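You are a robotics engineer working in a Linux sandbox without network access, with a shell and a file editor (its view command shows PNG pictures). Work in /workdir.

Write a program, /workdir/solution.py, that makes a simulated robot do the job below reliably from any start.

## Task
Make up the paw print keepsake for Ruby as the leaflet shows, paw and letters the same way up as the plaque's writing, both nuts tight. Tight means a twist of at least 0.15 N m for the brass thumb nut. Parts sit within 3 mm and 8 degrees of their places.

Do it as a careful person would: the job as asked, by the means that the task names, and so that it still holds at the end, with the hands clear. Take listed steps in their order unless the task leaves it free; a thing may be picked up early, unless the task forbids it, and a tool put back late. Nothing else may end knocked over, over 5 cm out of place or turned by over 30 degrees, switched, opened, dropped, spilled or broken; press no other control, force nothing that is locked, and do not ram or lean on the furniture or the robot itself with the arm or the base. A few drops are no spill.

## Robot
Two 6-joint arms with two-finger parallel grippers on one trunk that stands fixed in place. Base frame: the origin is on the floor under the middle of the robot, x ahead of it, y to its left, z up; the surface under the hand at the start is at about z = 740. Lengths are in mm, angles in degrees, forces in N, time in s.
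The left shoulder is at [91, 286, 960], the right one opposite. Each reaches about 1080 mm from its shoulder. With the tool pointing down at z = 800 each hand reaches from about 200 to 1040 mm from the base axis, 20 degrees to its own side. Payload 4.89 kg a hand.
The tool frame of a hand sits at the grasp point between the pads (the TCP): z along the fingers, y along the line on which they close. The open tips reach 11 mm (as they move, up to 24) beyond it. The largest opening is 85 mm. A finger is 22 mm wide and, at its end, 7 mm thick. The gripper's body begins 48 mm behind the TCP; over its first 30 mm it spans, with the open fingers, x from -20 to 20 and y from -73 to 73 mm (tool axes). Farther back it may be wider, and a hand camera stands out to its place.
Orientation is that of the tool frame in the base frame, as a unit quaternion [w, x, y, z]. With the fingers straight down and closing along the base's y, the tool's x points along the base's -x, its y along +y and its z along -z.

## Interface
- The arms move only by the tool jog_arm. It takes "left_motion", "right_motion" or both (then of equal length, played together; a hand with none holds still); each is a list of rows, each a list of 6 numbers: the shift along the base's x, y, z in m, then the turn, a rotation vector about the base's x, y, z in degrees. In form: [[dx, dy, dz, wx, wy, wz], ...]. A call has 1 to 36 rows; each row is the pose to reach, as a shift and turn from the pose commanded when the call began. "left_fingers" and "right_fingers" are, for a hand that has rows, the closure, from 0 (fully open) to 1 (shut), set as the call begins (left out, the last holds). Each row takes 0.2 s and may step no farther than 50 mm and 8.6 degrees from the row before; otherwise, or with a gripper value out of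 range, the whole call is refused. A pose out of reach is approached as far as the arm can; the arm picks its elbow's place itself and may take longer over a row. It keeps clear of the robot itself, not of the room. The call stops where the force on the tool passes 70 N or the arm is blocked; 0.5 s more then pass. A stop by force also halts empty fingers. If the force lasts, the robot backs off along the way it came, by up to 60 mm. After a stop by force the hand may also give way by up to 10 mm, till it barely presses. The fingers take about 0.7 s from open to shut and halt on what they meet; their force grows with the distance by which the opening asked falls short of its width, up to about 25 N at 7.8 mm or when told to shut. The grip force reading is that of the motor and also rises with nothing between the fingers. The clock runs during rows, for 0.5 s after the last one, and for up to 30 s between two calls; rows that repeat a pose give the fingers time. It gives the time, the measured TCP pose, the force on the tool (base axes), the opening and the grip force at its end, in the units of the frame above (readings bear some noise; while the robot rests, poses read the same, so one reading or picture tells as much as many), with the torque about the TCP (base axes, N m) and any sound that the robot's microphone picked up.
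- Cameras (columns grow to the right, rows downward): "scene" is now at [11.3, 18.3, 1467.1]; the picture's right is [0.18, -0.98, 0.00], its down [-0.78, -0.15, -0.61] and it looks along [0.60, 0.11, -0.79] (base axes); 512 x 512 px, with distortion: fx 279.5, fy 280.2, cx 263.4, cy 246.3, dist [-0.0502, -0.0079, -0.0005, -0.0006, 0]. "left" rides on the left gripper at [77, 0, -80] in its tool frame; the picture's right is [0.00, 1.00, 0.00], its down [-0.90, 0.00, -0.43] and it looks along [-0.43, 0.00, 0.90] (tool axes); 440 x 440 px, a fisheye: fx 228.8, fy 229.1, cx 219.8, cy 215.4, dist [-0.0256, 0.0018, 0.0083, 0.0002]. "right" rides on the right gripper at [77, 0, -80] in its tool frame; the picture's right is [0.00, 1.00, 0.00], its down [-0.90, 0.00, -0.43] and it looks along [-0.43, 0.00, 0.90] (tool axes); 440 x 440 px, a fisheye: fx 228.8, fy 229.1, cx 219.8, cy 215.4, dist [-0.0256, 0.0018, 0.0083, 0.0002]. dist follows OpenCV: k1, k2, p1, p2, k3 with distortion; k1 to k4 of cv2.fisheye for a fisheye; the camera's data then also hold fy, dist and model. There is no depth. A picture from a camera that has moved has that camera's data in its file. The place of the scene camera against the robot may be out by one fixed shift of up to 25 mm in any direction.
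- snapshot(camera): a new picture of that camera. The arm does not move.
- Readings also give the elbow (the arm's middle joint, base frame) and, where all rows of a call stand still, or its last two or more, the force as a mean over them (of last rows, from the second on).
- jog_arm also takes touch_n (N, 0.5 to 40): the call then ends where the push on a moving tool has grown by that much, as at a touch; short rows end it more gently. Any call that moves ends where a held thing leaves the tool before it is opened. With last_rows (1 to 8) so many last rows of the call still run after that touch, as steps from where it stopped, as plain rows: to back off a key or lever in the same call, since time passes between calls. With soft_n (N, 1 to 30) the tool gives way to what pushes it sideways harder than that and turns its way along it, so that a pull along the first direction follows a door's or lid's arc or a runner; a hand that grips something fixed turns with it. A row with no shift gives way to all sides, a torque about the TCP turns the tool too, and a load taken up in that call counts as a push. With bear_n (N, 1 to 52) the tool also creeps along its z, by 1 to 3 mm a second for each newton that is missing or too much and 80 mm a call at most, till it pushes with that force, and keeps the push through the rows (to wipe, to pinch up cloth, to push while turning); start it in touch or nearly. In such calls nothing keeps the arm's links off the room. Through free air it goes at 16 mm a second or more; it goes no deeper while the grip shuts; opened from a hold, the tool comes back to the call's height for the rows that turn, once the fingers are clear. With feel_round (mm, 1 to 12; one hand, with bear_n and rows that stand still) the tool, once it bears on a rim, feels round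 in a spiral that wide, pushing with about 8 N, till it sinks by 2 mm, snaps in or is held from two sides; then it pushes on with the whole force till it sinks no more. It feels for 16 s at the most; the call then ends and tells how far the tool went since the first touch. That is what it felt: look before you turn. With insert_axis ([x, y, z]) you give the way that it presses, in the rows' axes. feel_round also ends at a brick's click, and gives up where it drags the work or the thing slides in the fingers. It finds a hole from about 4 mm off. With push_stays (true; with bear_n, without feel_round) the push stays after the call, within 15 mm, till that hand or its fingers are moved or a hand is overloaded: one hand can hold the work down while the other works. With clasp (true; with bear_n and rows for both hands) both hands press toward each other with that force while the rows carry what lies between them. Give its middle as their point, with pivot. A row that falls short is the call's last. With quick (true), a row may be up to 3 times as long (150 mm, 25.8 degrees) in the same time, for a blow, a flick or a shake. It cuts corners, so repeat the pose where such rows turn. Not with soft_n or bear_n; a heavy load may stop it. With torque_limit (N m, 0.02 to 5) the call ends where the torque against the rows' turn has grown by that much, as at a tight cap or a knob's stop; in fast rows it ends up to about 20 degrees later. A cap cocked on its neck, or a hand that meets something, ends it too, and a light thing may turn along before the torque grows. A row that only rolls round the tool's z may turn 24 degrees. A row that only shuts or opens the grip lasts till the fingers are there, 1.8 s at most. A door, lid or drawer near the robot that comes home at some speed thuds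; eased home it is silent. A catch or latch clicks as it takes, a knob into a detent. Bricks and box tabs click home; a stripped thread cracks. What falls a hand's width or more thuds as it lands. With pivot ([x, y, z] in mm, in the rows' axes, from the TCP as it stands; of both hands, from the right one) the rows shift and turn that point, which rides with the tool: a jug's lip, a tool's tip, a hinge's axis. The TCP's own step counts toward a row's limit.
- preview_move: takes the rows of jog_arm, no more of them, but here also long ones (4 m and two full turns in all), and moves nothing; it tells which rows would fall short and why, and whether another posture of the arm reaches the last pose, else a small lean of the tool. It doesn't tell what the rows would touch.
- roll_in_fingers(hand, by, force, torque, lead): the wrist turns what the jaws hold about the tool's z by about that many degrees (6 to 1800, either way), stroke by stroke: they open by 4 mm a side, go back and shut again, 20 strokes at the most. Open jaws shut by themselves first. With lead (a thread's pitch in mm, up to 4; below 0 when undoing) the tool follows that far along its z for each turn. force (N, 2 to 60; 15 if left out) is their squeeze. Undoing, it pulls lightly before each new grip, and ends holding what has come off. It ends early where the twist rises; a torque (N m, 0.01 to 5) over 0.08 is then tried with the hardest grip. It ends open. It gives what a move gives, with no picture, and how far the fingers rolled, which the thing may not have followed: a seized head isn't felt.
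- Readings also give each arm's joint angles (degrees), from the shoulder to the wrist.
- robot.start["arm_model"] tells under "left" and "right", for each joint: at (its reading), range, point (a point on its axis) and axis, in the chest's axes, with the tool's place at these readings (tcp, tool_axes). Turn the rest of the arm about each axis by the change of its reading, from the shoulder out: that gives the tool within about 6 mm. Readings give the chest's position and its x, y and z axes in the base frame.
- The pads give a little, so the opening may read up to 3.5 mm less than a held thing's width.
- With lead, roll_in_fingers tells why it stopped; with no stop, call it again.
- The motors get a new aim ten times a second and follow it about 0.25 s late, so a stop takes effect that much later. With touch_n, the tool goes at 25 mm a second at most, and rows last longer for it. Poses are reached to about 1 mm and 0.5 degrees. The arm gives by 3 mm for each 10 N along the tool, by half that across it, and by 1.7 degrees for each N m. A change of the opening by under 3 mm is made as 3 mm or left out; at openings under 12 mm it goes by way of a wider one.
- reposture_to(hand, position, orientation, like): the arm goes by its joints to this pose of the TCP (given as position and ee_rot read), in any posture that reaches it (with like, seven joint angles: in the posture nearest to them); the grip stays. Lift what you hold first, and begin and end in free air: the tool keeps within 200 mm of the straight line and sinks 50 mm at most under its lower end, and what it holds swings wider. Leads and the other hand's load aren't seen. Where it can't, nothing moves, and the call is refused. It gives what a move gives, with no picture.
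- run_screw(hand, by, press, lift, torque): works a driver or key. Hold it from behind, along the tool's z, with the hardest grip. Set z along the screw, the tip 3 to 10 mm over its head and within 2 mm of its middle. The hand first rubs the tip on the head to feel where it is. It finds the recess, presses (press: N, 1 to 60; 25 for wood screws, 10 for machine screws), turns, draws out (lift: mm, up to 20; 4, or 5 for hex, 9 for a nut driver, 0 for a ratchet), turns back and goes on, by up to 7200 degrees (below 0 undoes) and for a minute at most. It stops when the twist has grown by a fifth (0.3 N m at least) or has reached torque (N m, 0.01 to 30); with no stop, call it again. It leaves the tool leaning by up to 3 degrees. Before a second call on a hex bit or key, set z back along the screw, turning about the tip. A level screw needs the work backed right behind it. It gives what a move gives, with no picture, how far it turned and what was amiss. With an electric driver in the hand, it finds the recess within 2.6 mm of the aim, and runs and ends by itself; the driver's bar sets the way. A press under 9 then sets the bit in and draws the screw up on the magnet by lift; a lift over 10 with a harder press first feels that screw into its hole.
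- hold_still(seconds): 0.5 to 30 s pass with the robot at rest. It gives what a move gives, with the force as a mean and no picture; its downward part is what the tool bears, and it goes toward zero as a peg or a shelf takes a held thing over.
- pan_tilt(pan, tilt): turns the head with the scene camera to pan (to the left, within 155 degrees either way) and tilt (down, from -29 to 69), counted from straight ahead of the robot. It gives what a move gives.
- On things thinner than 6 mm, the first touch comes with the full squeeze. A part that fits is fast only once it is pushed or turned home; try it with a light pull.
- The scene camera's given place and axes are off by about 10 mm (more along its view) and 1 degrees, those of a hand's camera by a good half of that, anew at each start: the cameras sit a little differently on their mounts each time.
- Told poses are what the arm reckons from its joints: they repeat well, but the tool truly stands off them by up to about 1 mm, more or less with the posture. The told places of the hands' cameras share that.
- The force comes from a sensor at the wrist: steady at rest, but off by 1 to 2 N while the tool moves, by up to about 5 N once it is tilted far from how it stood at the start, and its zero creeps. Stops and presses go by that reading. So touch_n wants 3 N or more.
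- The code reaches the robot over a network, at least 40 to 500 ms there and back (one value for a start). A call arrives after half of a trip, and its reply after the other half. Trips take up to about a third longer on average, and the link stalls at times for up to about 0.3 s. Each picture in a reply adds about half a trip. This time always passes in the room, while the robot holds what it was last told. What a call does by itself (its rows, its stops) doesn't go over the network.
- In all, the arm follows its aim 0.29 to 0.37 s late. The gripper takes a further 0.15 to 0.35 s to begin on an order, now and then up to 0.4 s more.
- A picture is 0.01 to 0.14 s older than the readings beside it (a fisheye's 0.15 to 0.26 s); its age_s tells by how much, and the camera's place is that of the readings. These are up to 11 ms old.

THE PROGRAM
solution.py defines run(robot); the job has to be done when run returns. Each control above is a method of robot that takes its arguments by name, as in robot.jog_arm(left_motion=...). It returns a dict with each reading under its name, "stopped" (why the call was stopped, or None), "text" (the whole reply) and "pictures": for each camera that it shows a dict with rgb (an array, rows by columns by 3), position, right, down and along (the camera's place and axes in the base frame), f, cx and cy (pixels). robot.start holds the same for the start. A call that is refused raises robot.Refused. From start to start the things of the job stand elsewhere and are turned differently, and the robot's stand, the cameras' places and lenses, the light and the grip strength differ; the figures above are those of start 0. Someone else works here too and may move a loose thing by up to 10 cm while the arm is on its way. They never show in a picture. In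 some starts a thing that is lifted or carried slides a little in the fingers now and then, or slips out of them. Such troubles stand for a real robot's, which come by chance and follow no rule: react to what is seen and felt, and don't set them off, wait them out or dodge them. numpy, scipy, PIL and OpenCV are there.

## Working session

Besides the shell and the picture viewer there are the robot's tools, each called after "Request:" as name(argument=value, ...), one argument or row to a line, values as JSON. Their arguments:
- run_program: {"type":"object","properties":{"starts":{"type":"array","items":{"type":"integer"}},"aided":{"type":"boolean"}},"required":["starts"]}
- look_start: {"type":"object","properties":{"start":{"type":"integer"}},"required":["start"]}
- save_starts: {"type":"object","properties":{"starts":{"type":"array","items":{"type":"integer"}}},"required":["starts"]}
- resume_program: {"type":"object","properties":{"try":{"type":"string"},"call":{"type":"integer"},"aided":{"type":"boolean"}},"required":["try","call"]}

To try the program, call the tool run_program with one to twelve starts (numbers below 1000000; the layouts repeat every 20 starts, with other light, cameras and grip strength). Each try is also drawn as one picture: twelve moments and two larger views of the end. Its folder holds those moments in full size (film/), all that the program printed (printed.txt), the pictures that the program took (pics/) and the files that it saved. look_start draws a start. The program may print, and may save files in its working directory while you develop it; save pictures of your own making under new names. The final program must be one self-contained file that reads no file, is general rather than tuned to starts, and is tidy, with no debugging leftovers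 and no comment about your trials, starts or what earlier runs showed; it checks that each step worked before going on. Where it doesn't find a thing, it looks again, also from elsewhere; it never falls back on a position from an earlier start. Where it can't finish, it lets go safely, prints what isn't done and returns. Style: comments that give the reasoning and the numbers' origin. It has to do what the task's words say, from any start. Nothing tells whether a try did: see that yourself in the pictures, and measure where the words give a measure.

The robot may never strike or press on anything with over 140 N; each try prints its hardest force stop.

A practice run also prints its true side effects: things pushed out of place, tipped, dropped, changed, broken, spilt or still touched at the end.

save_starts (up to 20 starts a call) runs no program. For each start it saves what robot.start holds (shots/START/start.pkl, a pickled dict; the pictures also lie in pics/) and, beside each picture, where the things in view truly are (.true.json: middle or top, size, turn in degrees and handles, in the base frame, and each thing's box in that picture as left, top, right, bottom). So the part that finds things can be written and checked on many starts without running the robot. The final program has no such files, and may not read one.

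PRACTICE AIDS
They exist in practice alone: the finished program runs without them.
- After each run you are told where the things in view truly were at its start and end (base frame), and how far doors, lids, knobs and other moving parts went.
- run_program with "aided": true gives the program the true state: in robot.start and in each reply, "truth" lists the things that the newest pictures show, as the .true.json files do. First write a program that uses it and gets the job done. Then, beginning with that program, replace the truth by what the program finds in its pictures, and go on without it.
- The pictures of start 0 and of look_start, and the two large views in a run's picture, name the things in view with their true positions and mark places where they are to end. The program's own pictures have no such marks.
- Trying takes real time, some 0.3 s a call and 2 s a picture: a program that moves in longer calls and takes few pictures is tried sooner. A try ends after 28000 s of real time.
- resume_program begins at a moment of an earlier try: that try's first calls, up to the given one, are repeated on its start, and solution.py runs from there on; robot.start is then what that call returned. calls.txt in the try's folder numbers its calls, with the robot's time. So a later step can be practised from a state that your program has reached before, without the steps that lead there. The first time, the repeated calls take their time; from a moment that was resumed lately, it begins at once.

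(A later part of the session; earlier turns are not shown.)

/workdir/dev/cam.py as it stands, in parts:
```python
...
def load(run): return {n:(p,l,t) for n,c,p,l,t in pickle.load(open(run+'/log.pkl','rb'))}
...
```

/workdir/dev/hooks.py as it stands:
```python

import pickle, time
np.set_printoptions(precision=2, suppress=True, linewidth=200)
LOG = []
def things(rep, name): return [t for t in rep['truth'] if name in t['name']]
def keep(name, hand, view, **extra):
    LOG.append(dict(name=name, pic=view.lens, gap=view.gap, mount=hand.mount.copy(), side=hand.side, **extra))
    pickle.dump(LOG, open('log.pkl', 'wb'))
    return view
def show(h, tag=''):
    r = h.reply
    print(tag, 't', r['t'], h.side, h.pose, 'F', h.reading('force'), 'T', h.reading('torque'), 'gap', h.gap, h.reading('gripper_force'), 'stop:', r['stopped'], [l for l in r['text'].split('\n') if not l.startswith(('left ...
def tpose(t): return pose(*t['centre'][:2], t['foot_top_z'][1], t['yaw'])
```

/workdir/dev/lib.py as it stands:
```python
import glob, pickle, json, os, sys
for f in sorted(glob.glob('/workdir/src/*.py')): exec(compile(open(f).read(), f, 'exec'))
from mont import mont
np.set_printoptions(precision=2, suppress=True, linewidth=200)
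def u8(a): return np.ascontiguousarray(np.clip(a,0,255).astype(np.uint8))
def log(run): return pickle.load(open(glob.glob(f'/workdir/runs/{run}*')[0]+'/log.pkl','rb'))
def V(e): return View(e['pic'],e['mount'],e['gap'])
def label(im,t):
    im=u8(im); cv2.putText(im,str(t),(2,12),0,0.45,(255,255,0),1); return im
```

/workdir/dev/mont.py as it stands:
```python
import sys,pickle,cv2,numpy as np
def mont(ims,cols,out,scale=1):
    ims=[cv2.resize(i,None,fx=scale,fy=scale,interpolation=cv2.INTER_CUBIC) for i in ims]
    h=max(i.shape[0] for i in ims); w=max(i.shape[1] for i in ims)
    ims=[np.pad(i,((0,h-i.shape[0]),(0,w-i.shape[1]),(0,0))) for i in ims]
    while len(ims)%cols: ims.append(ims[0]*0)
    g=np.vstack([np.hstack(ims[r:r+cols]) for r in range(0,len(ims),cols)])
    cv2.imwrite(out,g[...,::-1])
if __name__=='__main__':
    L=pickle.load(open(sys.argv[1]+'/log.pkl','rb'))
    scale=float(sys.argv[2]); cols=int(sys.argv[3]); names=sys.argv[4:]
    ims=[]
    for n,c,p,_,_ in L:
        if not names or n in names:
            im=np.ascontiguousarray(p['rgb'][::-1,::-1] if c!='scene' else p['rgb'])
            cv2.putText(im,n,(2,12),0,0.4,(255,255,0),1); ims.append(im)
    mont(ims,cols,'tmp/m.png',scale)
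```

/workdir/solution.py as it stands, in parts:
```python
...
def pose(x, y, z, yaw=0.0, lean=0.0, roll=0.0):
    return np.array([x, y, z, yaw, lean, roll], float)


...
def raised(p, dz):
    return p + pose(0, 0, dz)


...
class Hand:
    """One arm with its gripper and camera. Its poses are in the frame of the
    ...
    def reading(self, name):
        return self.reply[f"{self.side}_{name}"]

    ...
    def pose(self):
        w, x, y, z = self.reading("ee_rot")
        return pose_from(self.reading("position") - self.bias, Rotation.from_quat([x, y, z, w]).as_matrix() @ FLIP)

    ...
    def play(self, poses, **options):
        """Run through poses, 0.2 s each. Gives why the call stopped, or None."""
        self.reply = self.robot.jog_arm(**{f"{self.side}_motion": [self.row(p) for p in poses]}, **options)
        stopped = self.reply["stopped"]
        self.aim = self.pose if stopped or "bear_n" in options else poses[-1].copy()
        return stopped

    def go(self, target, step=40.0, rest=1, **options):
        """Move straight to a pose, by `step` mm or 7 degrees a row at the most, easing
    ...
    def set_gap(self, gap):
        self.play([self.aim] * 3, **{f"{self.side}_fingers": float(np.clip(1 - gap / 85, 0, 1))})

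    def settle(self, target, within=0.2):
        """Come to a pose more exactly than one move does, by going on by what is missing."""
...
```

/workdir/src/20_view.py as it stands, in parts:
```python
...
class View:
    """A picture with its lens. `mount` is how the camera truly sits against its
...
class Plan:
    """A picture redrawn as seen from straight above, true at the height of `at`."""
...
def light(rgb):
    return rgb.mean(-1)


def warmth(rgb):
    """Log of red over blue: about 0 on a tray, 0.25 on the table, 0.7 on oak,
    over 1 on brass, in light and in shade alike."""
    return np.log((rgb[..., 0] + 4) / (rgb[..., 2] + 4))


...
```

```bash
cd /workdir; cut -c1-130 runs/011_start1/printed.txt | head -62
```

```text
touch t 597.8 right [589.8  -14.93 807.02  90.4    0.08   0.08] F [0.1, 0.5, 1.3] T [-0.05, 0.01, 0.02] gap 0.0 15.7 stop: stopped
bear t 599.7 right [590.1  -14.93 806.92  90.4    0.08   0.08] F [-2.7, -1.9, 14.4] T [-0.1, 0.09, 0.06] gap 0.0 12.2 stop: None [
[([593.0, 176.0, 791.0], -75.0), ([591.0, 62.0, 767.0], -91.0)]
at t 615.1 left [592.9  176.9  810.9   29.91   0.16  -0.28] F [-3.1, 0.2, 2.8] T [-0.07, -0.09, 0.0] gap 26.0 21.6 stop: None []
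[([593.0, 176.0, 791.0], -75.0), ([591.0, 62.0, 767.0], -91.0)]
pane pressed
[810.9   27.29] [0.7, 0.0, 2.9] 0.08 26.0 [([593.0, 176.0, 791.0], -78.0), ([591.0, 62.0, 767.0], -91.0)]
[810.9   24.13] [0.9, 0.2, 2.9] 0.11 26.0 [([593.0, 176.0, 791.0], -80.0), ([591.0, 62.0, 767.0], -91.0)]
[810.9  21.2] [-1.5, 0.0, 0.6] 0.21 26.3 [([594.0, 177.0, 791.0], -82.0), ([591.0, 63.0, 767.0], -91.0)]
[810.9   18.64] [0.0, 0.1, 0.6] 0.25 26.3 [([594.0, 177.0, 791.0], -82.0), ([591.0, 63.0, 767.0], -91.0)]
[810.9  15.4] [0.5, -0.3, 0.7] 0.21 26.9 [([594.0, 177.0, 791.0], -82.0), ([591.0, 63.0, 767.0], -91.0)]
[810.9   12.29] [-1.4, 0.5, -0.3] 0.19 26.9 [([594.0, 177.0, 791.0], -82.0), ([591.0, 63.0, 767.0], -91.0)]
[810.9    9.18] [0.0, 0.1, -0.2] 0.16 26.9 [([594.0, 177.0, 791.0], -82.0), ([591.0, 63.0, 767.0], -91.0)]
[810.9    5.96] [-1.9, 0.5, 0.0] 0.11 26.9 [([594.0, 177.0, 791.0], -82.0), ([591.0, 63.0, 767.0], -91.0)]
[810.9    2.98] [-0.2, -0.1, 0.5] 0.08 26.9 [([594.0, 177.0, 791.0], -82.0), ([592.0, 63.0, 767.0], -91.0)]
[810.9    0.11] [0.7, 0.3, 0.4] 0.08 26.9 [([594.0, 177.0, 791.0], -82.0), ([592.0, 63.0, 767.0], -91.0)]
[810.9   -2.86] [0.8, 0.1, 2.6] 0.01 26.3 [([594.0, 177.0, 791.0], -82.0), ([592.0, 63.0, 767.0], -91.0)]
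[810.9   -5.84] [-0.1, -0.6, 0.2] 0.1 26.0 [([594.0, 177.0, 791.0], -82.0), ([592.0, 63.0, 767.0], -91.0)]
[810.9   -8.49] [-0.8, 2.5, 0.9] 0.18 26.0 [([595.0, 177.0, 791.0], -82.0), ([592.0, 63.0, 767.0], -91.0)]
[810.9  -11.59] [0.6, 0.1, 0.2] 0.26 26.3 [([595.0, 177.0, 791.0], -82.0), ([592.0, 63.0, 767.0], -91.0)]
[810.9   -9.29] [1.0, 2.8, -0.1] 0.0 26.3 [([595.0, 177.0, 791.0], -82.0), ([592.0, 63.0, 767.0], -91.0)]
[810.9   -6.19] [1.2, 0.2, 0.2] 0.0 26.3 [([595.0, 177.0, 791.0], -79.0), ([592.0, 63.0, 767.0], -91.0)]
[810.9   -2.98] [0.9, -0.3, 0.3] -0.02 26.3 [([594.0, 177.0, 791.0], -76.0), ([592.0, 63.0, 767.0], -91.0)]
[810.9   0. ] [1.1, 0.2, 2.9] 0.0 26.3 [([594.0, 177.0, 791.0], -73.0), ([592.0, 63.0, 767.0], -91.0)]
[810.9    3.09] [1.0, 0.4, 3.2] -0.01 26.3 [([594.0, 177.0, 791.0], -70.0), ([592.0, 63.0, 767.0], -91.0)]
[810.9    5.73] [1.1, 0.0, 2.4] -0.01 26.3 [([594.0, 177.0, 791.0], -67.0), ([592.0, 63.0, 767.0], -91.0)]
[810.9    8.72] [0.7, 0.4, 2.3] -0.03 26.3 [([594.0, 177.0, 791.0], -64.0), ([592.0, 63.0, 767.0], -91.0)]
[810.9   11.82] [1.0, 0.0, 2.5] -0.01 26.3 [([594.0, 177.0, 791.0], -61.0), ([592.0, 63.0, 767.0], -91.0)]
[810.9   14.82] [1.7, 1.1, 2.1] -0.01 26.3 [([594.0, 177.0, 791.0], -58.0), ([592.0, 63.0, 767.0], -91.0)]
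[810.9   17.83] [1.4, 0.4, 2.9] -0.02 26.3 [([594.0, 177.0, 791.0], -55.0), ([592.0, 63.0, 767.0], -91.0)]
touch t 665.8 right [589.6  -15.33 775.52  89.84  -0.     0.  ] F [0.0, 0.1, 1.8] T [-0.03, -0.07, 0.01] gap 70.3 0.4 stop: stoppe
nut pressed
[810.8   13.78] [-0.1, 0.3, 4.9] 0.01 26.3 [([594.0, 177.0, 791.0], -59.0), ([591.0, 63.0, 767.0], -91.0)]
[810.7    9.87] [2.0, 0.1, -0.1] -0.01 26.0 [([594.0, 177.0, 791.0], -64.0), ([591.0, 63.0, 767.0], -91.0)]
[810.7    5.96] [0.2, 0.7, 4.3] 0.02 26.0 [([594.0, 177.0, 791.0], -67.0), ([591.0, 63.0, 767.0], -91.0)]
[810.7    1.95] [0.6, 0.7, 4.6] 0.02 26.0 [([594.0, 177.0, 791.0], -71.0), ([591.0, 63.0, 767.0], -91.0)]
[810.7   -1.95] [-0.2, 0.1, 6.2] 0.04 26.0 [([594.0, 177.0, 791.0], -75.0), ([591.0, 63.0, 767.0], -91.0)]
[810.6   -5.96] [0.0, 0.9, 6.9] 0.1 26.0 [([594.0, 177.0, 791.0], -79.0), ([591.0, 63.0, 767.0], -91.0)]
[810.6   -9.76] [-0.4, 0.8, 6.8] 0.19 26.3 [([594.0, 177.0, 791.0], -83.0), ([591.0, 63.0, 767.0], -91.0)]
[810.6  -13.78] [-0.1, 0.8, 4.8] 0.16 26.3 [([594.0, 177.0, 791.0], -87.0), ([591.0, 63.0, 767.0], -91.0)]
[810.3  -17.83] [-0.4, 0.7, 6.7] 0.19 26.3 [([594.0, 177.0, 791.0], -88.0), ([591.0, 63.0, 767.0], -91.0)]
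[809.9  -21.68] [0.2, 0.4, 4.9] 0.2 26.9 [([594.0, 177.0, 791.0], -88.0), ([591.0, 63.0, 767.0], -91.0)]
[809.5  -25.88] [-0.2, 0.9, 4.7] 0.13 26.9 [([594.0, 177.0, 791.0], -89.0), ([591.0, 63.0, 767.0], -91.0)]
[809.2  -30.13] [-0.5, 0.4, 4.5] 0.11 26.9 [([594.0, 177.0, 791.0], -89.0), ([591.0, 63.0, 767.0], -91.0)]
[808.8  -33.83] [0.4, 0.8, 4.6] 0.06 26.9 [([594.0, 177.0, 791.0], -89.0), ([591.0, 63.0, 767.0], -91.0)]
[808.3  -38.17] [-0.5, 1.0, 4.6] -0.01 26.3 [([594.0, 177.0, 791.0], -89.0), ([591.0, 63.0, 767.0], -91.0)]
free
[810.9  -41.47] [0.5, 0.4, 0.6] 0.01 26.3 [([594.0, 177.0, 791.0], -89.0), ([591.0, 63.0, 767.0], -91.0)]
[811.   -44.05] [0.8, 1.4, 0.4] 0.1 26.0 [([594.0, 177.0, 791.0], -89.0), ([591.0, 63.0, 767.0], -91.0)]
[811.   -47.03] [1.0, 0.9, 0.2] 0.15 26.3 [([594.0, 177.0, 791.0], -89.0), ([591.0, 63.0, 767.0], -91.0)]
[811.  -49.9] [0.1, 0.4, 0.7] 0.14 26.3 [([594.0, 177.0, 791.0], -90.0), ([591.0, 63.0, 767.0], -91.0)]
[811.   -52.72] [-1.5, -0.3, 0.3] 0.21 26.9 [([594.0, 177.0, 791.0], -90.0), ([591.0, 63.0, 767.0], -91.0)]
[810.9  -55.44] [1.5, 0.5, 0.4] 0.15 26.9 [([594.0, 177.0, 791.0], -90.0), ([591.0, 63.0, 767.0], -91.0)]
[810.9  -52.82] [0.5, 0.0, 0.4] -0.06 26.9 [([594.0, 177.0, 791.0], -90.0), ([591.0, 63.0, 767.0], -91.0)]
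[810.9  -49.69] [0.9, 0.0, 0.7] 0.04 26.3 [([594.0, 177.0, 791.0], -90.0), ([591.0, 63.0, 767.0], -91.0)]
[811.   -46.67] [0.9, -0.6, 0.5] -0.04 26.3 [([594.0, 177.0, 791.0], -90.0), ([591.0, 63.0, 767.0], -91.0)]
[811.   -44.05] [-2.5, -0.2, 0.1] -0.11 26.0 [([594.0, 177.0, 791.0], -90.0), ([591.0, 63.0, 767.0], -91.0)]
[811.   -41.11] [0.9, 0.4, 0.4] -0.11 26.3 [([594.0, 177.0, 791.0], -88.0), ([591.0, 63.0, 767.0], -91.0)]
[811.   -38.07] [-2.8, -0.9, 0.4] -0.15 26.3 [([594.0, 177.0, 791.0], -85.0), ([591.0, 63.0, 767.0], -91.0)]
[811.   -35.02] [-2.2, -0.8, 0.0] -0.1 26.3 [([594.0, 177.0, 791.0], -82.0), ([591.0, 63.0, 767.0], -91.0)]
[811.2 -31.8] [-2.5, 0.6, 0.9] 0.0 26.3 [([594.0, 177.0, 791.0], -79.0), ([591.0, 63.0, 767.0], -92.0)]
[811.3  -28.82] [0.6, 0.0, 0.2] -0.04 26.3 [([594.0, 177.0, 791.0], -76.0), ([591.0, 63.0, 767.0], -92.0)]
```

```bash
cd /workdir && cat > dev/e11.py <<'E'
def tr(robot):
    r=robot.snapshot(camera='left'); return [(t['centre'],t['yaw']) for t in things(r,'nut')[:1]+things(r,'oak')]
def turn(L,steps,**o):
    for d in steps:
        a=L.aim.copy()
        L.play([a-pose(0,0,0,d/2),a-pose(0,0,0,d)]+[a-pose(0,0,0,d)]*2,**o); print(L.pose[2:4],L.reading('force')[2],L.reading('torque')[2],L.gap,tr(L.robot))
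def lim(L,d,tq):
    a=L.aim.copy()
    s=L.play([a-pose(0,0,0,d*(i+1)/20) for i in range(20)],torque_limit=tq); print('limit',tq,L.pose[2:4],L.reading('torque')[2],L.gap,tr(L.robot),s)
def run(robot):
    R=Hand(robot,'right'); R.mount=np.array([-3.86,-0.57,13.57,-0.05,0.47,-0.32])
    L=Hand(robot,'left')
    R.go(raised(R.aim,60),step=15); R.go(pose(590,-15,870,90)); R.set_gap(70)
    R.go(pose(590,-15,790,90),step=15); R.go(pose(590,-15,765,90),step=2,touch_n=4)
    R.play([R.aim]*6,bear_n=15,push_stays=True)
    L.go(pose(593,177,880,30)); L.set_gap(42); L.go(pose(593,177,825,30),step=15)
    for tq in (0.05,0.1,0.15,0.2,0.25):
        L.set_gap(42); L.settle(pose(593,177,811,30)); L.set_gap(0); lim(L,30,tq)
    L.set_gap(42); L.settle(pose(593,177,809,30)); L.set_gap(0)
    print('fingers on pane'); turn(L,[6]*12,bear_n=12)
    L.set_gap(42); L.settle(pose(593,177,811,L.aim[3])); L.set_gap(0)
    print('free'); turn(L,[4]*4+[-4]*20)
    L.set_gap(42); show(L,'open')
    L.go(raised(L.aim,60),step=15)
E
cat src/*.py dev/hooks.py dev/e11.py > solution.py
```

```text
(no output)
```

Request:
resume_program(
  try="007_start1",
  call=295,
  aided=true,
)

```text
start 1: the program ran to its end; ended at 766 s after 152 calls; force stops 0; side effects: keepsake base is still touched; picture: runs/012_start1/film.png
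truly, at the start (base frame, mm): oak plaque middle [826.0, 102.0, 767.0], turned -87.0 degrees; paw cast middle [905.0, 420.0, 752.0], turned -90.0 degrees; red letter block middle [790.0, 320.0, 753.0], turned -82.0 degrees; yellow letter block middle [795.0, 442.0, 753.0], turned -96.0 degrees; green letter block middle [900.0, 322.0, 753.0], turned -100.0 degrees; blue letter block middle [820.0, 380.0, 753.0], turned -85.0 degrees; acrylic pane middle [909.0, -241.0, 758.0], turned -88.0 degrees; spacer sleeve middle [799.0, -151.0, 752.0], turned -88.0 degrees; spacer sleeve middle [801.0, -211.0, 752.0], turned -88.0 degrees; brass thumb nut middle [804.0, -276.0, 751.0], turned -88.0 degrees; brass thumb nut middle [806.0, -337.0, 751.0], turned -88.0 degrees; keepsake parts tray middle [847.0, -244.0, 747.0], turned -88.0 degrees; keepsake parts tray middle [850.0, 380.0, 746.0], turned -90.0 degrees
truly, at the end (base frame, mm): oak plaque middle [590.0, 63.0, 767.0], turned -92.0 degrees; paw cast middle [593.0, 130.0, 761.0], turned -88.0 degrees; red letter block middle [591.0, 75.0, 762.0], turned -92.0 degrees; yellow letter block middle [590.0, 44.0, 762.0], turned -92.0 degrees; green letter block middle [589.0, 14.0, 762.0], turned -92.0 degrees; blue letter block middle [588.0, -18.0, 762.0], turned -92.0 degrees; acrylic pane middle [590.0, 63.0, 780.0], turned -92.0 degrees; spacer sleeve middle [594.0, 177.0, 768.0], turned -88.0 degrees; spacer sleeve middle [587.0, -51.0, 768.0], turned -89.0 degrees; brass thumb nut middle [594.0, 177.0, 791.0], turned -25.0 degrees; keepsake parts tray middle [847.0, -244.0, 747.0], turned -88.0 degrees; keepsake parts tray middle [850.0, 380.0, 746.0], turned -90.0 degrees
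, -92.0)]
[807.8  -41.84] 11.8 0.18 26.3 [([594.0, 176.0, 791.0], -90.0), ([590.0, 62.0, 767.0], -92.0)]
free
[811.   -45.54] 1.5 0.14 26.0 [([595.0, 177.0, 791.0], -90.0), ([591.0, 63.0, 767.0], -92.0)]
[810.9  -49.44] 2.7 0.19 26.3 [([595.0, 177.0, 791.0], -90.0), ([591.0, 63.0, 767.0], -92.0)]
[810.9  -53.39] 1.4 0.21 26.9 [([595.0, 177.0, 791.0], -91.0), ([591.0, 63.0, 767.0], -92.0)]
[810.9  -57.39] 0.4 0.19 26.9 [([595.0, 177.0, 791.0], -91.0), ([591.0, 63.0, 767.0], -92.0)]
[811.1 -54. ] 0.4 -0.02 26.9 [([595.0, 177.0, 791.0], -91.0), ([591.0, 63.0, 767.0], -92.0)]
[811.1  -49.69] 0.3 0.03 26.3 [([594.0, 177.0, 791.0], -91.0), ([590.0, 63.0, 767.0], -92.0)]
[811.2 -45.9] 0.2 -0.03 26.0 [([594.0, 177.0, 791.0], -90.0), ([590.0, 63.0, 767.0], -92.0)]
[811.   -41.94] 0.1 -0.11 26.3 [([594.0, 177.0, 791.0], -89.0), ([590.0, 63.0, 767.0], -92.0)]
[811.   -38.28] 0.1 -0.12 26.3 [([594.0, 177.0, 791.0], -85.0), ([590.0, 63.0, 767.0], -92.0)]
[811.1  -34.08] 0.6 -0.04 26.3 [([594.0, 177.0, 791.0], -81.0), ([590.0, 63.0, 767.0], -92.0)]
[811.1  -30.27] 0.2 0.01 26.3 [([594.0, 177.0, 791.0], -77.0), ([590.0, 63.0, 767.0], -92.0)]
[811.1  -26.24] 0.4 -0.02 26.3 [([594.0, 177.0, 791.0], -73.0), ([590.0, 63.0, 767.0], -92.0)]
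[811.1  -22.15] 1.0 0.01 26.3 [([594.0, 177.0, 791.0], -69.0), ([590.0, 63.0, 767.0], -92.0)]
[811.1  -17.95] 0.4 0.0 26.3 [([594.0, 177.0, 791.0], -65.0), ([590.0, 63.0, 767.0], -92.0)]
[811.1  -14.01] -0.1 -0.02 26.3 [([594.0, 177.0, 791.0], -61.0), ([590.0, 63.0, 767.0], -92.0)]
[811.1   -9.87] 0.8 -0.01 26.3 [([594.0, 177.0, 791.0], -57.0), ([590.0, 63.0, 767.0], -92.0)]
[811.2   -5.96] 0.9 0.0 26.3 [([594.0, 177.0, 791.0], -53.0), ([590.0, 63.0, 767.0], -92.0)]
[811.2   -2.06] 0.6 0.0 26.3 [([594.0, 177.0, 791.0], -49.0), ([590.0, 63.0, 767.0], -92.0)]
[811.2    2.06] 0.8 -0.03 26.3 [([594.0, 177.0, 791.0], -45.0), ([590.0, 63.0, 767.0], -92.0)]
[811.2    5.84] 0.0 -0.02 26.3 [([594.0, 177.0, 791.0], -41.0), ([590.0, 63.0, 767.0], -92.0)]
[811.3    9.98] 0.6 -0.01 26.3 [([594.0, 177.0, 791.0], -37.0), ([590.0, 63.0, 767.0], -92.0)]
[811.3   14.14] 0.2 0.0 26.3 [([594.0, 177.0, 791.0], -33.0), ([590.0, 63.0, 767.0], -92.0)]
[811.3   17.95] 0.6 0.01 26.3 [([594.0, 177.0, 791.0], -29.0), ([590.0, 63.0, 767.0], -92.0)]
[811.3   22.01] 0.6 -0.01 26.3 [([594.0, 177.0, 791.0], -25.0), ([590.0, 63.0, 767.0], -92.0)]
open t 763.9 left [592.7  177.2  811.5   22.01   0.36   0.05] F [0.4, 0.1, 0.4] T [-0.04, 0.05, 0.01] gap 42.3 0.1 stop: None []
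```

```bash
cd /workdir; cut -c1-230 runs/012_start1/printed.txt | head -24
```

```text
limit 0.05 [810.5   29.43] -0.05 26.0 [([593.0, 176.0, 791.0], -76.0), ([591.0, 62.0, 767.0], -91.0)] stopped in row 2 (left hand): the torque grew by the amount asked; the commanded pose is now the measured one
limit 0.1 [811.4   25.29] -0.07 26.0 [([593.0, 176.0, 791.0], -80.0), ([591.0, 62.0, 767.0], -91.0)] stopped in row 4 (left hand): the torque grew by the amount asked; the commanded pose is now the measured one
limit 0.15 [811.1   23.18] 0.14 26.0 [([593.0, 176.0, 791.0], -82.0), ([590.0, 62.0, 767.0], -92.0)] stopped in row 5 (right hand): the held thing left the tool; the commanded pose is now the measured one
limit 0.2 [810.9   21.56] 0.17 26.0 [([593.0, 176.0, 791.0], -83.0), ([590.0, 62.0, 767.0], -92.0)] stopped in row 6 (right hand): the held thing left the tool; the commanded pose is now the measured one
limit 0.25 [811.5   16.44] -0.08 26.0 [([593.0, 176.0, 791.0], -87.0), ([589.0, 62.0, 767.0], -92.0)] stopped in row 11 (left hand): the torque grew by the amount asked; the commanded pose is now the measured one
fingers on pane
[808.1   24.24] 11.9 0.17 26.3 [([593.0, 176.0, 791.0], -87.0), ([590.0, 62.0, 767.0], -92.0)]
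[808.1  18.3] 12.9 0.23 26.0 [([593.0, 176.0, 791.0], -87.0), ([590.0, 62.0, 767.0], -92.0)]
[808.1   12.74] 12.0 0.34 26.3 [([593.0, 176.0, 791.0], -90.0), ([590.0, 62.0, 767.0], -92.0)]
[808.     6.77] 12.3 0.41 26.9 [([593.0, 176.0, 791.0], -90.0), ([590.0, 62.0, 767.0], -92.0)]
[807.9    0.46] 10.9 0.22 26.9 [([594.0, 176.0, 791.0], -90.0), ([590.0, 62.0, 767.0], -92.0)]
[807.8   -5.39] 13.6 0.36 26.9 [([594.0, 176.0, 791.0], -90.0), ([590.0, 62.0, 767.0], -92.0)]
[808.   -11.82] 11.8 0.15 26.3 [([594.0, 176.0, 791.0], -90.0), ([590.0, 62.0, 767.0], -92.0)]
[808.   -17.38] 11.4 0.33 26.3 [([594.0, 176.0, 791.0], -90.0), ([590.0, 62.0, 767.0], -92.0)]
[807.8  -23.43] 12.1 0.4 26.9 [([594.0, 176.0, 791.0], -90.0), ([590.0, 62.0, 767.0], -92.0)]
[807.8  -29.66] 11.7 0.33 26.9 [([594.0, 176.0, 791.0], -90.0), ([590.0, 62.0, 767.0], -92.0)]
[807.8  -35.64] 11.4 0.24 26.9 [([594.0, 176.0, 791.0], -90.0), ([590.0, 62.0, 767.0], -92.0)]
[807.8  -41.84] 11.8 0.18 26.3 [([594.0, 176.0, 791.0], -90.0), ([590.0, 62.0, 767.0], -92.0)]
free
[811.   -45.54] 1.5 0.14 26.0 [([595.0, 177.0, 791.0], -90.0), ([591.0, 63.0, 767.0], -92.0)]
[810.9  -49.44] 2.7 0.19 26.3 [([595.0, 177.0, 791.0], -90.0), ([591.0, 63.0, 767.0], -92.0)]
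[810.9  -53.39] 1.4 0.21 26.9 [([595.0, 177.0, 791.0], -91.0), ([591.0, 63.0, 767.0], -92.0)]
[810.9  -57.39] 0.4 0.19 26.9 [([595.0, 177.0, 791.0], -91.0), ([591.0, 63.0, 767.0], -92.0)]
[811.1 -54. ] 0.4 -0.02 26.9 [([595.0, 177.0, 791.0], -91.0), ([591.0, 63.0, 767.0], -92.0)]
```

```bash
cd /workdir && cat > dev/t12.py <<'E'
from lib import *
ims=[]
for s in range(20):
    st=pickle.load(open(f'shots/{s}/start.pkl','rb'))
    ims.append(label(cv2.resize(st['pictures']['scene']['rgb'],(384,384),interpolation=cv2.INTER_AREA),s))
    T={}
    for f in glob.glob(f'shots/{s}/**/*.true.json',recursive=True):
        j=json.load(open(f)); j=j if isinstance(j,list) else j.get('things',j)
        for t in j: T[(t['name'],tuple(t.get('centre',[0])))]=t
    sh=[t for (n,c),t in T.items() if 'shirt' in n]
    tr=[(t['centre'][:2],t['size'][:2]) for (n,c),t in T.items() if 'tray' in n]
    pl=[(t['centre'][:2],t['yaw']) for (n,c),t in T.items() if 'plaque' in n]
    print(s,st['left_position'],st['right_position'],pl,[t[0] for t in tr],[(t.get('centre'),t.get('size'),t.get('foot_top_z')) for t in sh])
cv2.imwrite('tmp/a.png',np.vstack([np.hstack(ims[i:i+5]) for i in range(0,20,5)])[...,::-1])
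E
python3 dev/t12.py
```

```text
0 [594.1, 407.1, 1077.2] [629.5, -239.6, 982.4] [([848.0, 162.0], -7.0)] [[839.0, -122.0], [850.0, 480.0]] []
1 [536.0, 275.1, 985.3] [654.6, -292.4, 1023.8] [([826.0, 102.0], -87.0)] [[847.0, -244.0], [850.0, 380.0]] []
2 [699.7, 243.0, 989.2] [625.9, -178.1, 1054.6] [([779.0, 113.0], -165.0)] [[850.0, 380.0], [849.0, -223.0]] []
3 [603.0, 322.8, 1005.2] [526.9, -191.5, 1020.6] [([876.0, 137.0], -7.0)] [[900.0, 430.0]] []
4 [513.7, 224.0, 1079.7] [673.1, -217.5, 1022.8] [([806.0, 120.0], -13.0)] [[858.0, -203.0]] []
5 [647.8, 223.3, 1014.4] [626.4, -338.0, 993.5] [([905.0, 58.0], 97.0)] [[893.0, -281.0], [902.0, 331.0]] []
6 [668.0, 335.9, 1059.4] [687.8, -371.2, 995.2] [([874.0, 54.0], 155.0)] [[895.0, -225.0], [900.0, 380.0]] []
7 [684.8, 403.0, 1027.1] [544.1, -133.7, 1090.4] [([866.0, 172.0], 83.0)] [[904.0, 443.0]] [([734.0, 746.0, 786.0], None, None)]
8 [524.2, 198.7, 1079.1] [639.5, -191.5, 1001.1] [([890.0, 58.0], -9.0)] [[889.0, -187.0]] []
9 [592.4, 239.7, 1068.6] [503.5, -245.9, 1041.7] [([826.0, 123.0], 37.0)] [[849.0, 381.0]] []
10 [656.9, 471.2, 1006.8] [546.3, -125.1, 1043.2] [([857.0, 197.0], 87.0)] [[850.0, 480.0], [860.0, -122.0]] [([684.0, 796.0, 786.0], None, None)]
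11 [360.2, 666.5, 1024.2] [637.9, -210.4, 989.8] [([827.0, 243.0], -27.0)] [[887.0, -86.0]] []
12 [648.9, 203.7, 1020.4] [610.8, -260.2, 988.3] [([795.0, 66.0], -152.0)] [[841.0, -239.0], [850.0, 380.0]] []
13 [632.9, 272.1, 1047.8] [666.6, -369.0, 994.9] [([884.0, 10.0], 119.0)] [[846.0, -320.0], [850.0, 280.0]] [([684.0, 596.0, 786.0], None, None)]
14 [404.9, 614.1, 1064.5] [606.5, -220.6, 1072.5] [([807.0, 12.0], -176.0)] [[847.0, -225.0]] [([684.0, 696.0, 786.0], None, None)]
15 [592.6, 323.3, 1034.3] [388.0, -610.3, 1012.9] [([831.0, 76.0], 170.0)] [[850.0, 380.0]] []
16 [575.9, 194.8, 1025.3] [508.0, -237.6, 1000.5] [([848.0, 95.0], -51.0)] [[841.0, -214.0], [850.0, 380.0]] []
17 [621.2, 231.6, 993.4] [625.4, -230.6, 1037.5] [([842.0, 153.0], -162.0)] [[850.0, 380.0], [859.0, -188.0]] []
18 [627.8, 328.8, 1041.4] [513.1, -225.1, 1052.1] [([877.0, 110.0], -17.0)] [[901.0, 321.0]] [([734.0, 646.0, 786.0], None, None)]
19 [385.4, 625.3, 1040.3] [715.8, -323.6, 1007.2] [([843.0, 128.0], -23.0)] [[846.0, -213.0]] [([684.0, 696.0, 786.0], None, None)]
```

View /workdir/tmp/a.png

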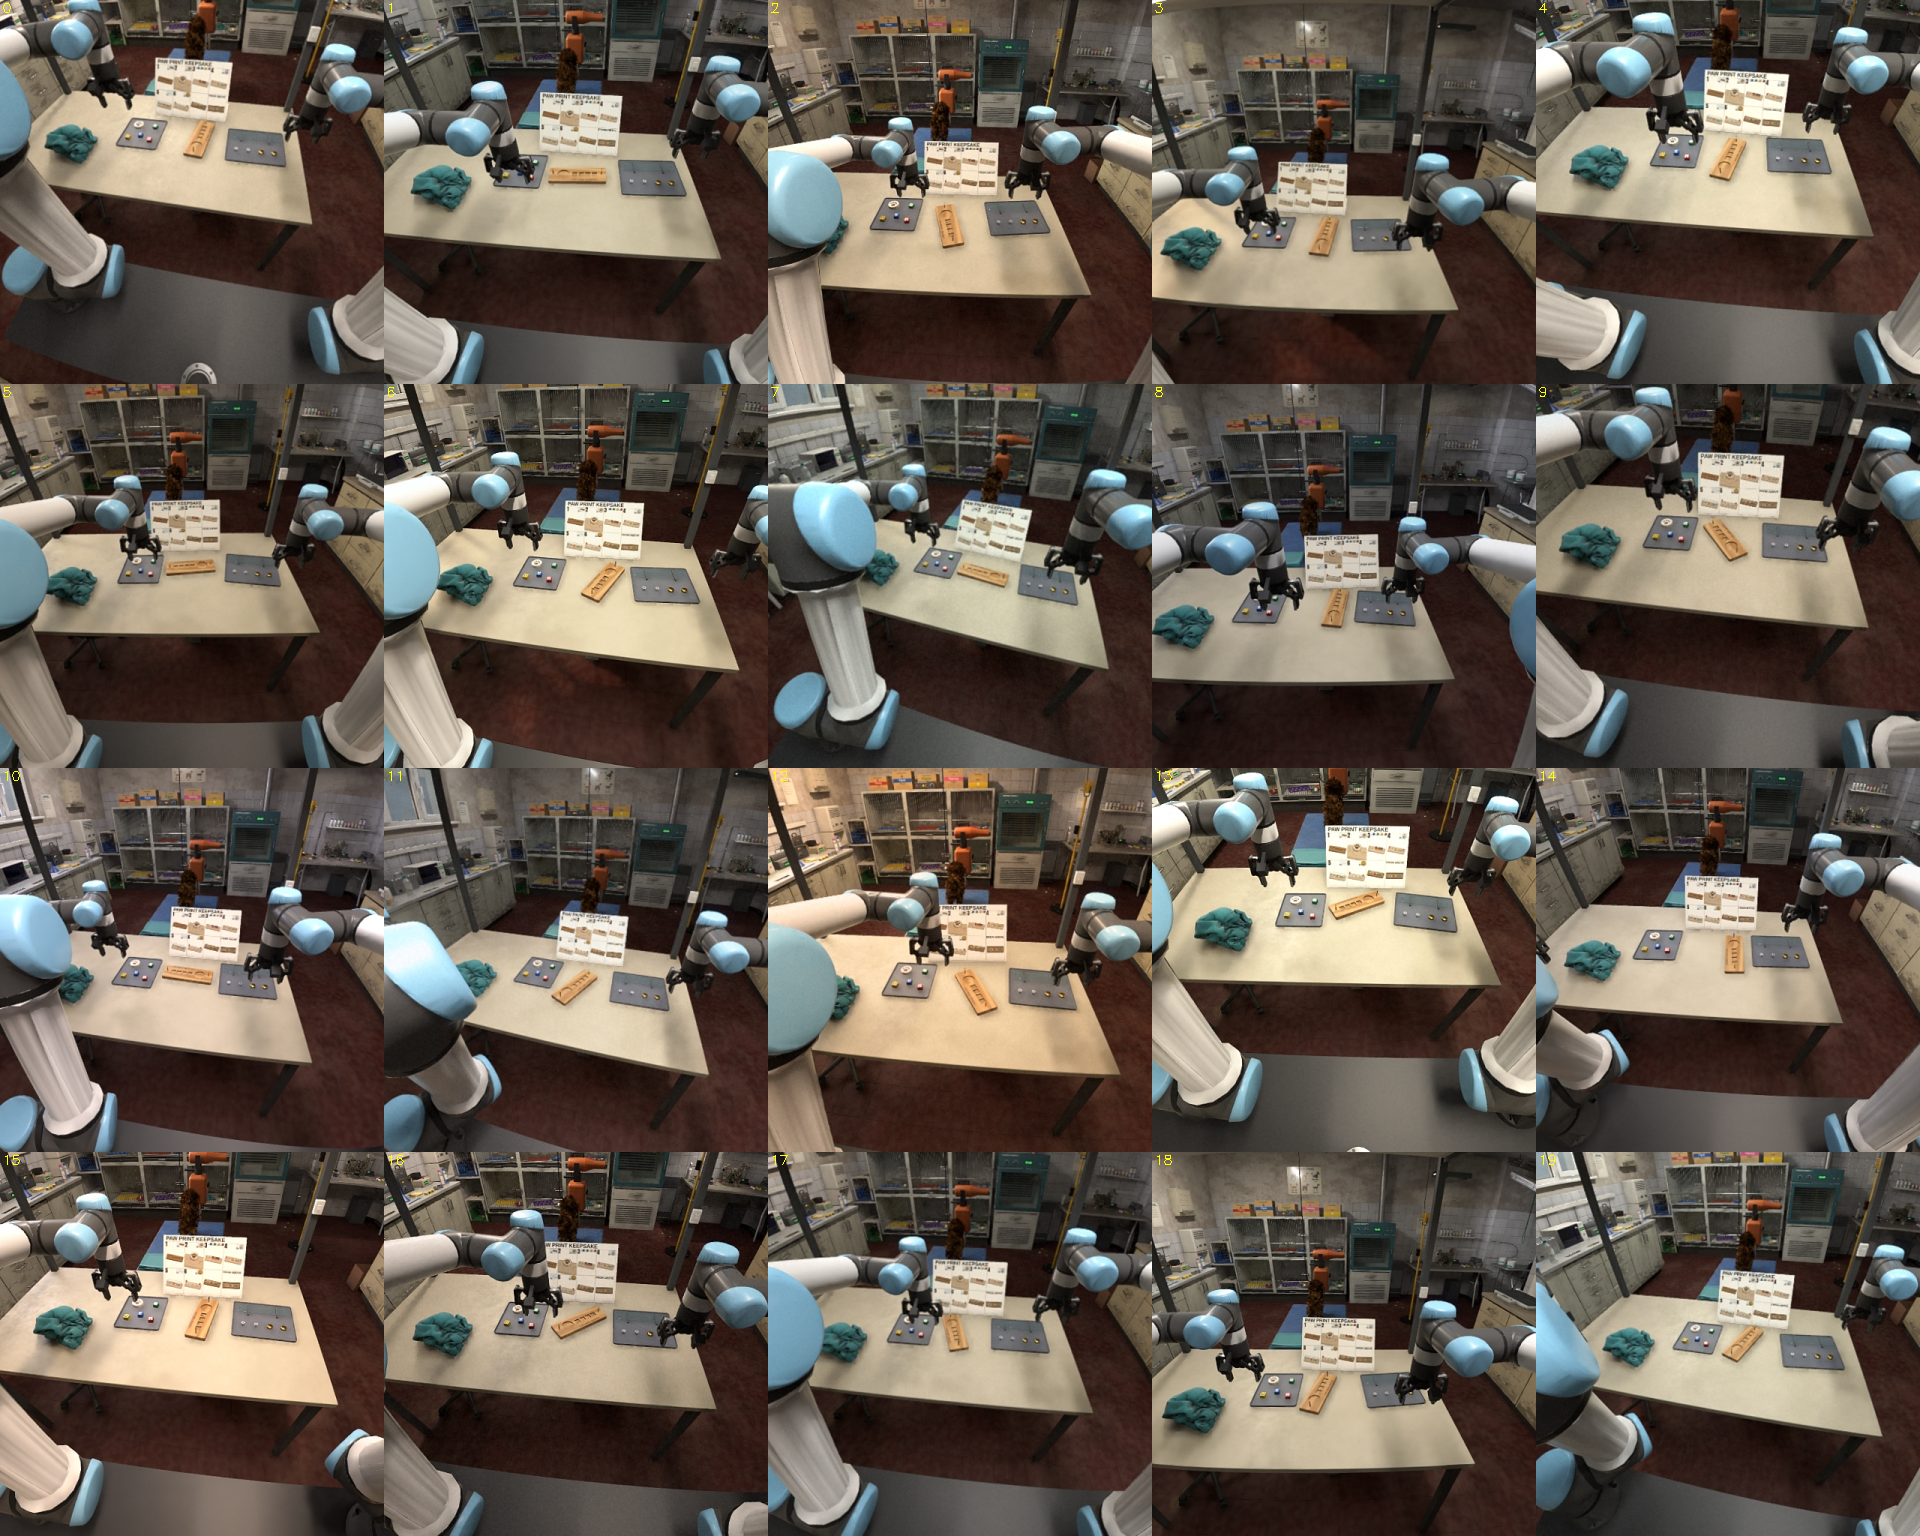

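```bash
cd /workdir && cat > dev/t13.py <<'E'
from lib import *
ims=[];ms=[]
for s in range(0,20):
    st=pickle.load(open(f'shots/{s}/start.pkl','rb'))
    v=View(st['pictures']['scene'])
    p=Plan(v,pose(800,100,745),(420,700),4)
    im=np.rot90(p.rgb*p.seen[...,None])[:, ::-1]
    ims.append(label(im,s))
    table=np.median(p.rgb[p.seen&(light(p.rgb)>np.percentile(light(p.rgb)[p.seen],60))],0)
    w=warmth(p.rgb)-warmth(table); l=light(p.rgb)/light(table)
    m=np.stack([np.clip(w*400,0,255),np.clip(l*128,0,255),np.clip(-w*800,0,255)],-1)
    ms.append(label(np.rot90(m)[:,::-1],np.round(table)))
cv2.imwrite('tmp/a.png',np.vstack([np.hstack(x[i:i+5]) for x in (ims,ms) for i in range(0,20,5)])[...,::-1])
E
python3 dev/t13.py
```

```text
(no output)
```

View /workdir/tmp/a.png

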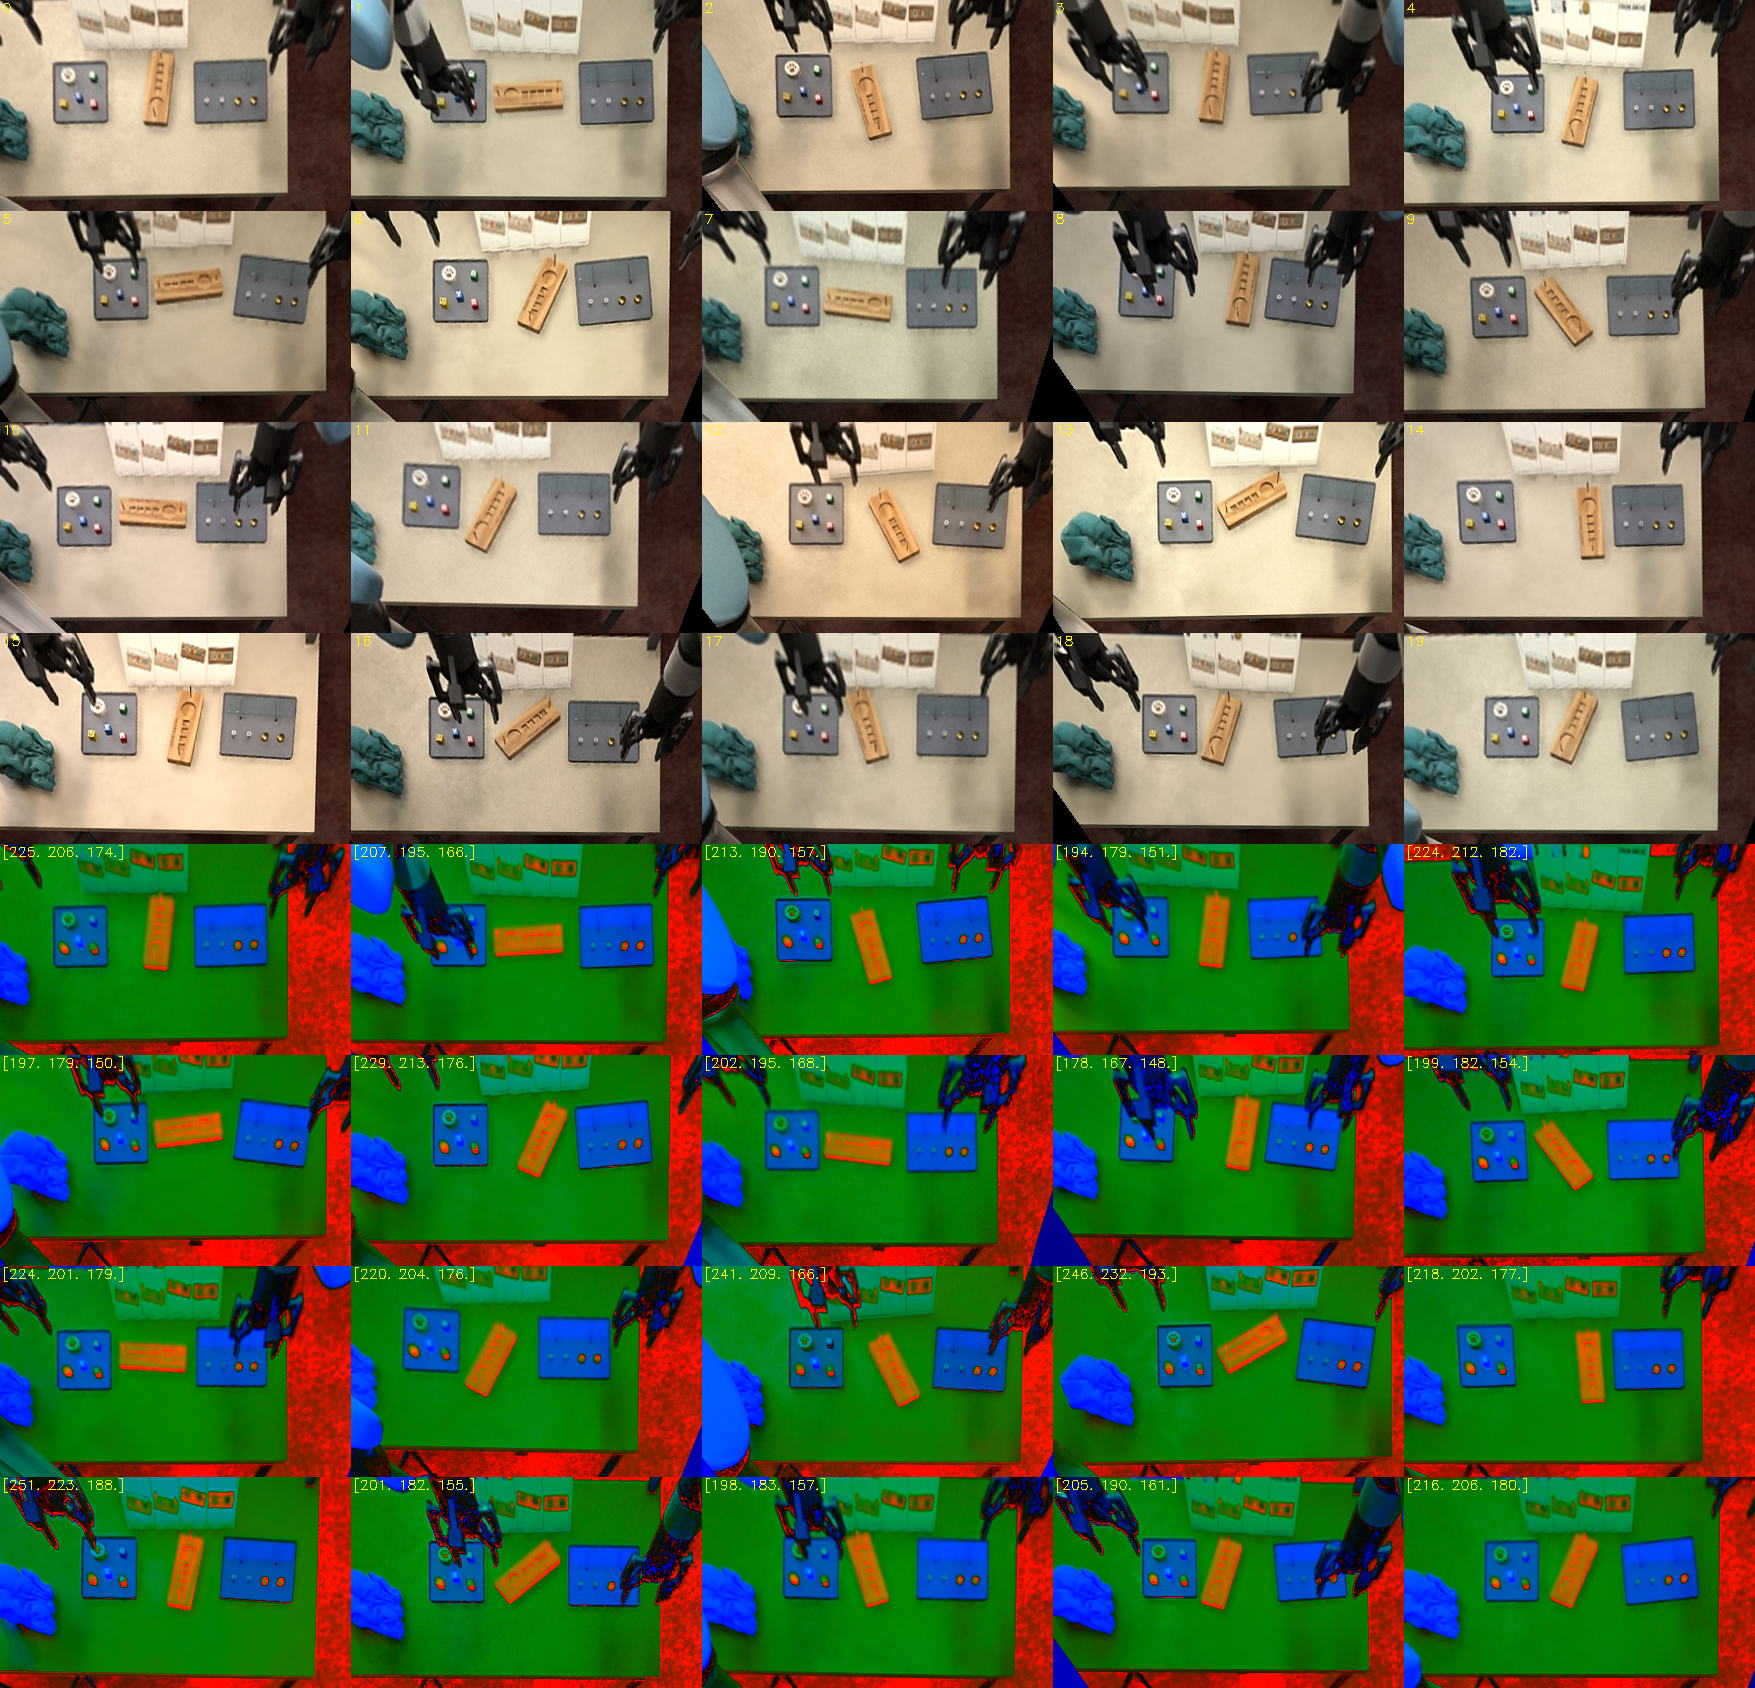

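```bash
cd /workdir && cat > dev/e12.py <<'E'
def run(robot):
    L,R=Hand(robot,'left'),Hand(robot,'right')
    L.go(pose(450,560,1020)); R.go(pose(450,-560,1020)); show(L); show(R)
    r=robot.pan_tilt(pan=5,tilt=42); print(list(r.get('pictures',{})))
    r=robot.snapshot(camera='scene'); LOG.append(dict(name='scene',pic=r['pictures']['scene'],gap=None,mount=None,truth=r['truth']))
    trays=sorted(things(r,'tray'),key=lambda t:-t['centre'][1]); pl=things(r,'oak')[0]
    def shot(name,h):
        r=robot.snapshot(camera=h.side); keep(name,h,View(r['pictures'][h.side],None,h.gap),truth=r['truth'])
    for h,t,s in ((L,trays[0],1),(R,trays[1],-1)):
        c=t['centre']
        print(h.go(pose(c[0]-20,c[1]+s*(20-77),890,-90*s),rest=2)); shot('tray',h)
        if h is L: print(h.go(pose(pl['centre'][0]-30,pl['centre'][1],920,0),rest=2)); shot('plaque',h)
        rng=np.random.default_rng(0)
        for k in range(3):
            g=pose(590+rng.normal()*10,60+rng.normal()*50,830,-90*s+rng.normal()*2)
            h.go(raised(g,50)); h.go(g,step=20); E=[h.pose-g]; aim=g.copy()
            for i in range(3):
                if i: aim[[0,1,3,4,5]]-=E[-1][[0,1,3,4,5]]
                h.play([aim+pose(2,2,6,1,1,1),aim+pose(0,0,5),aim+pose(0,0,4),aim+pose(0,0,2),aim,aim]); E.append(h.pose-g)
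            h.go(raised(h.aim,-3),step=2); E.append(h.pose-raised(g,-3))
            print(h.side); print(np.array(E))
        h.go(pose(450,s*560,1020))
E
cat src/*.py dev/hooks.py dev/e12.py > solution.py
```

```text
(no output)
```

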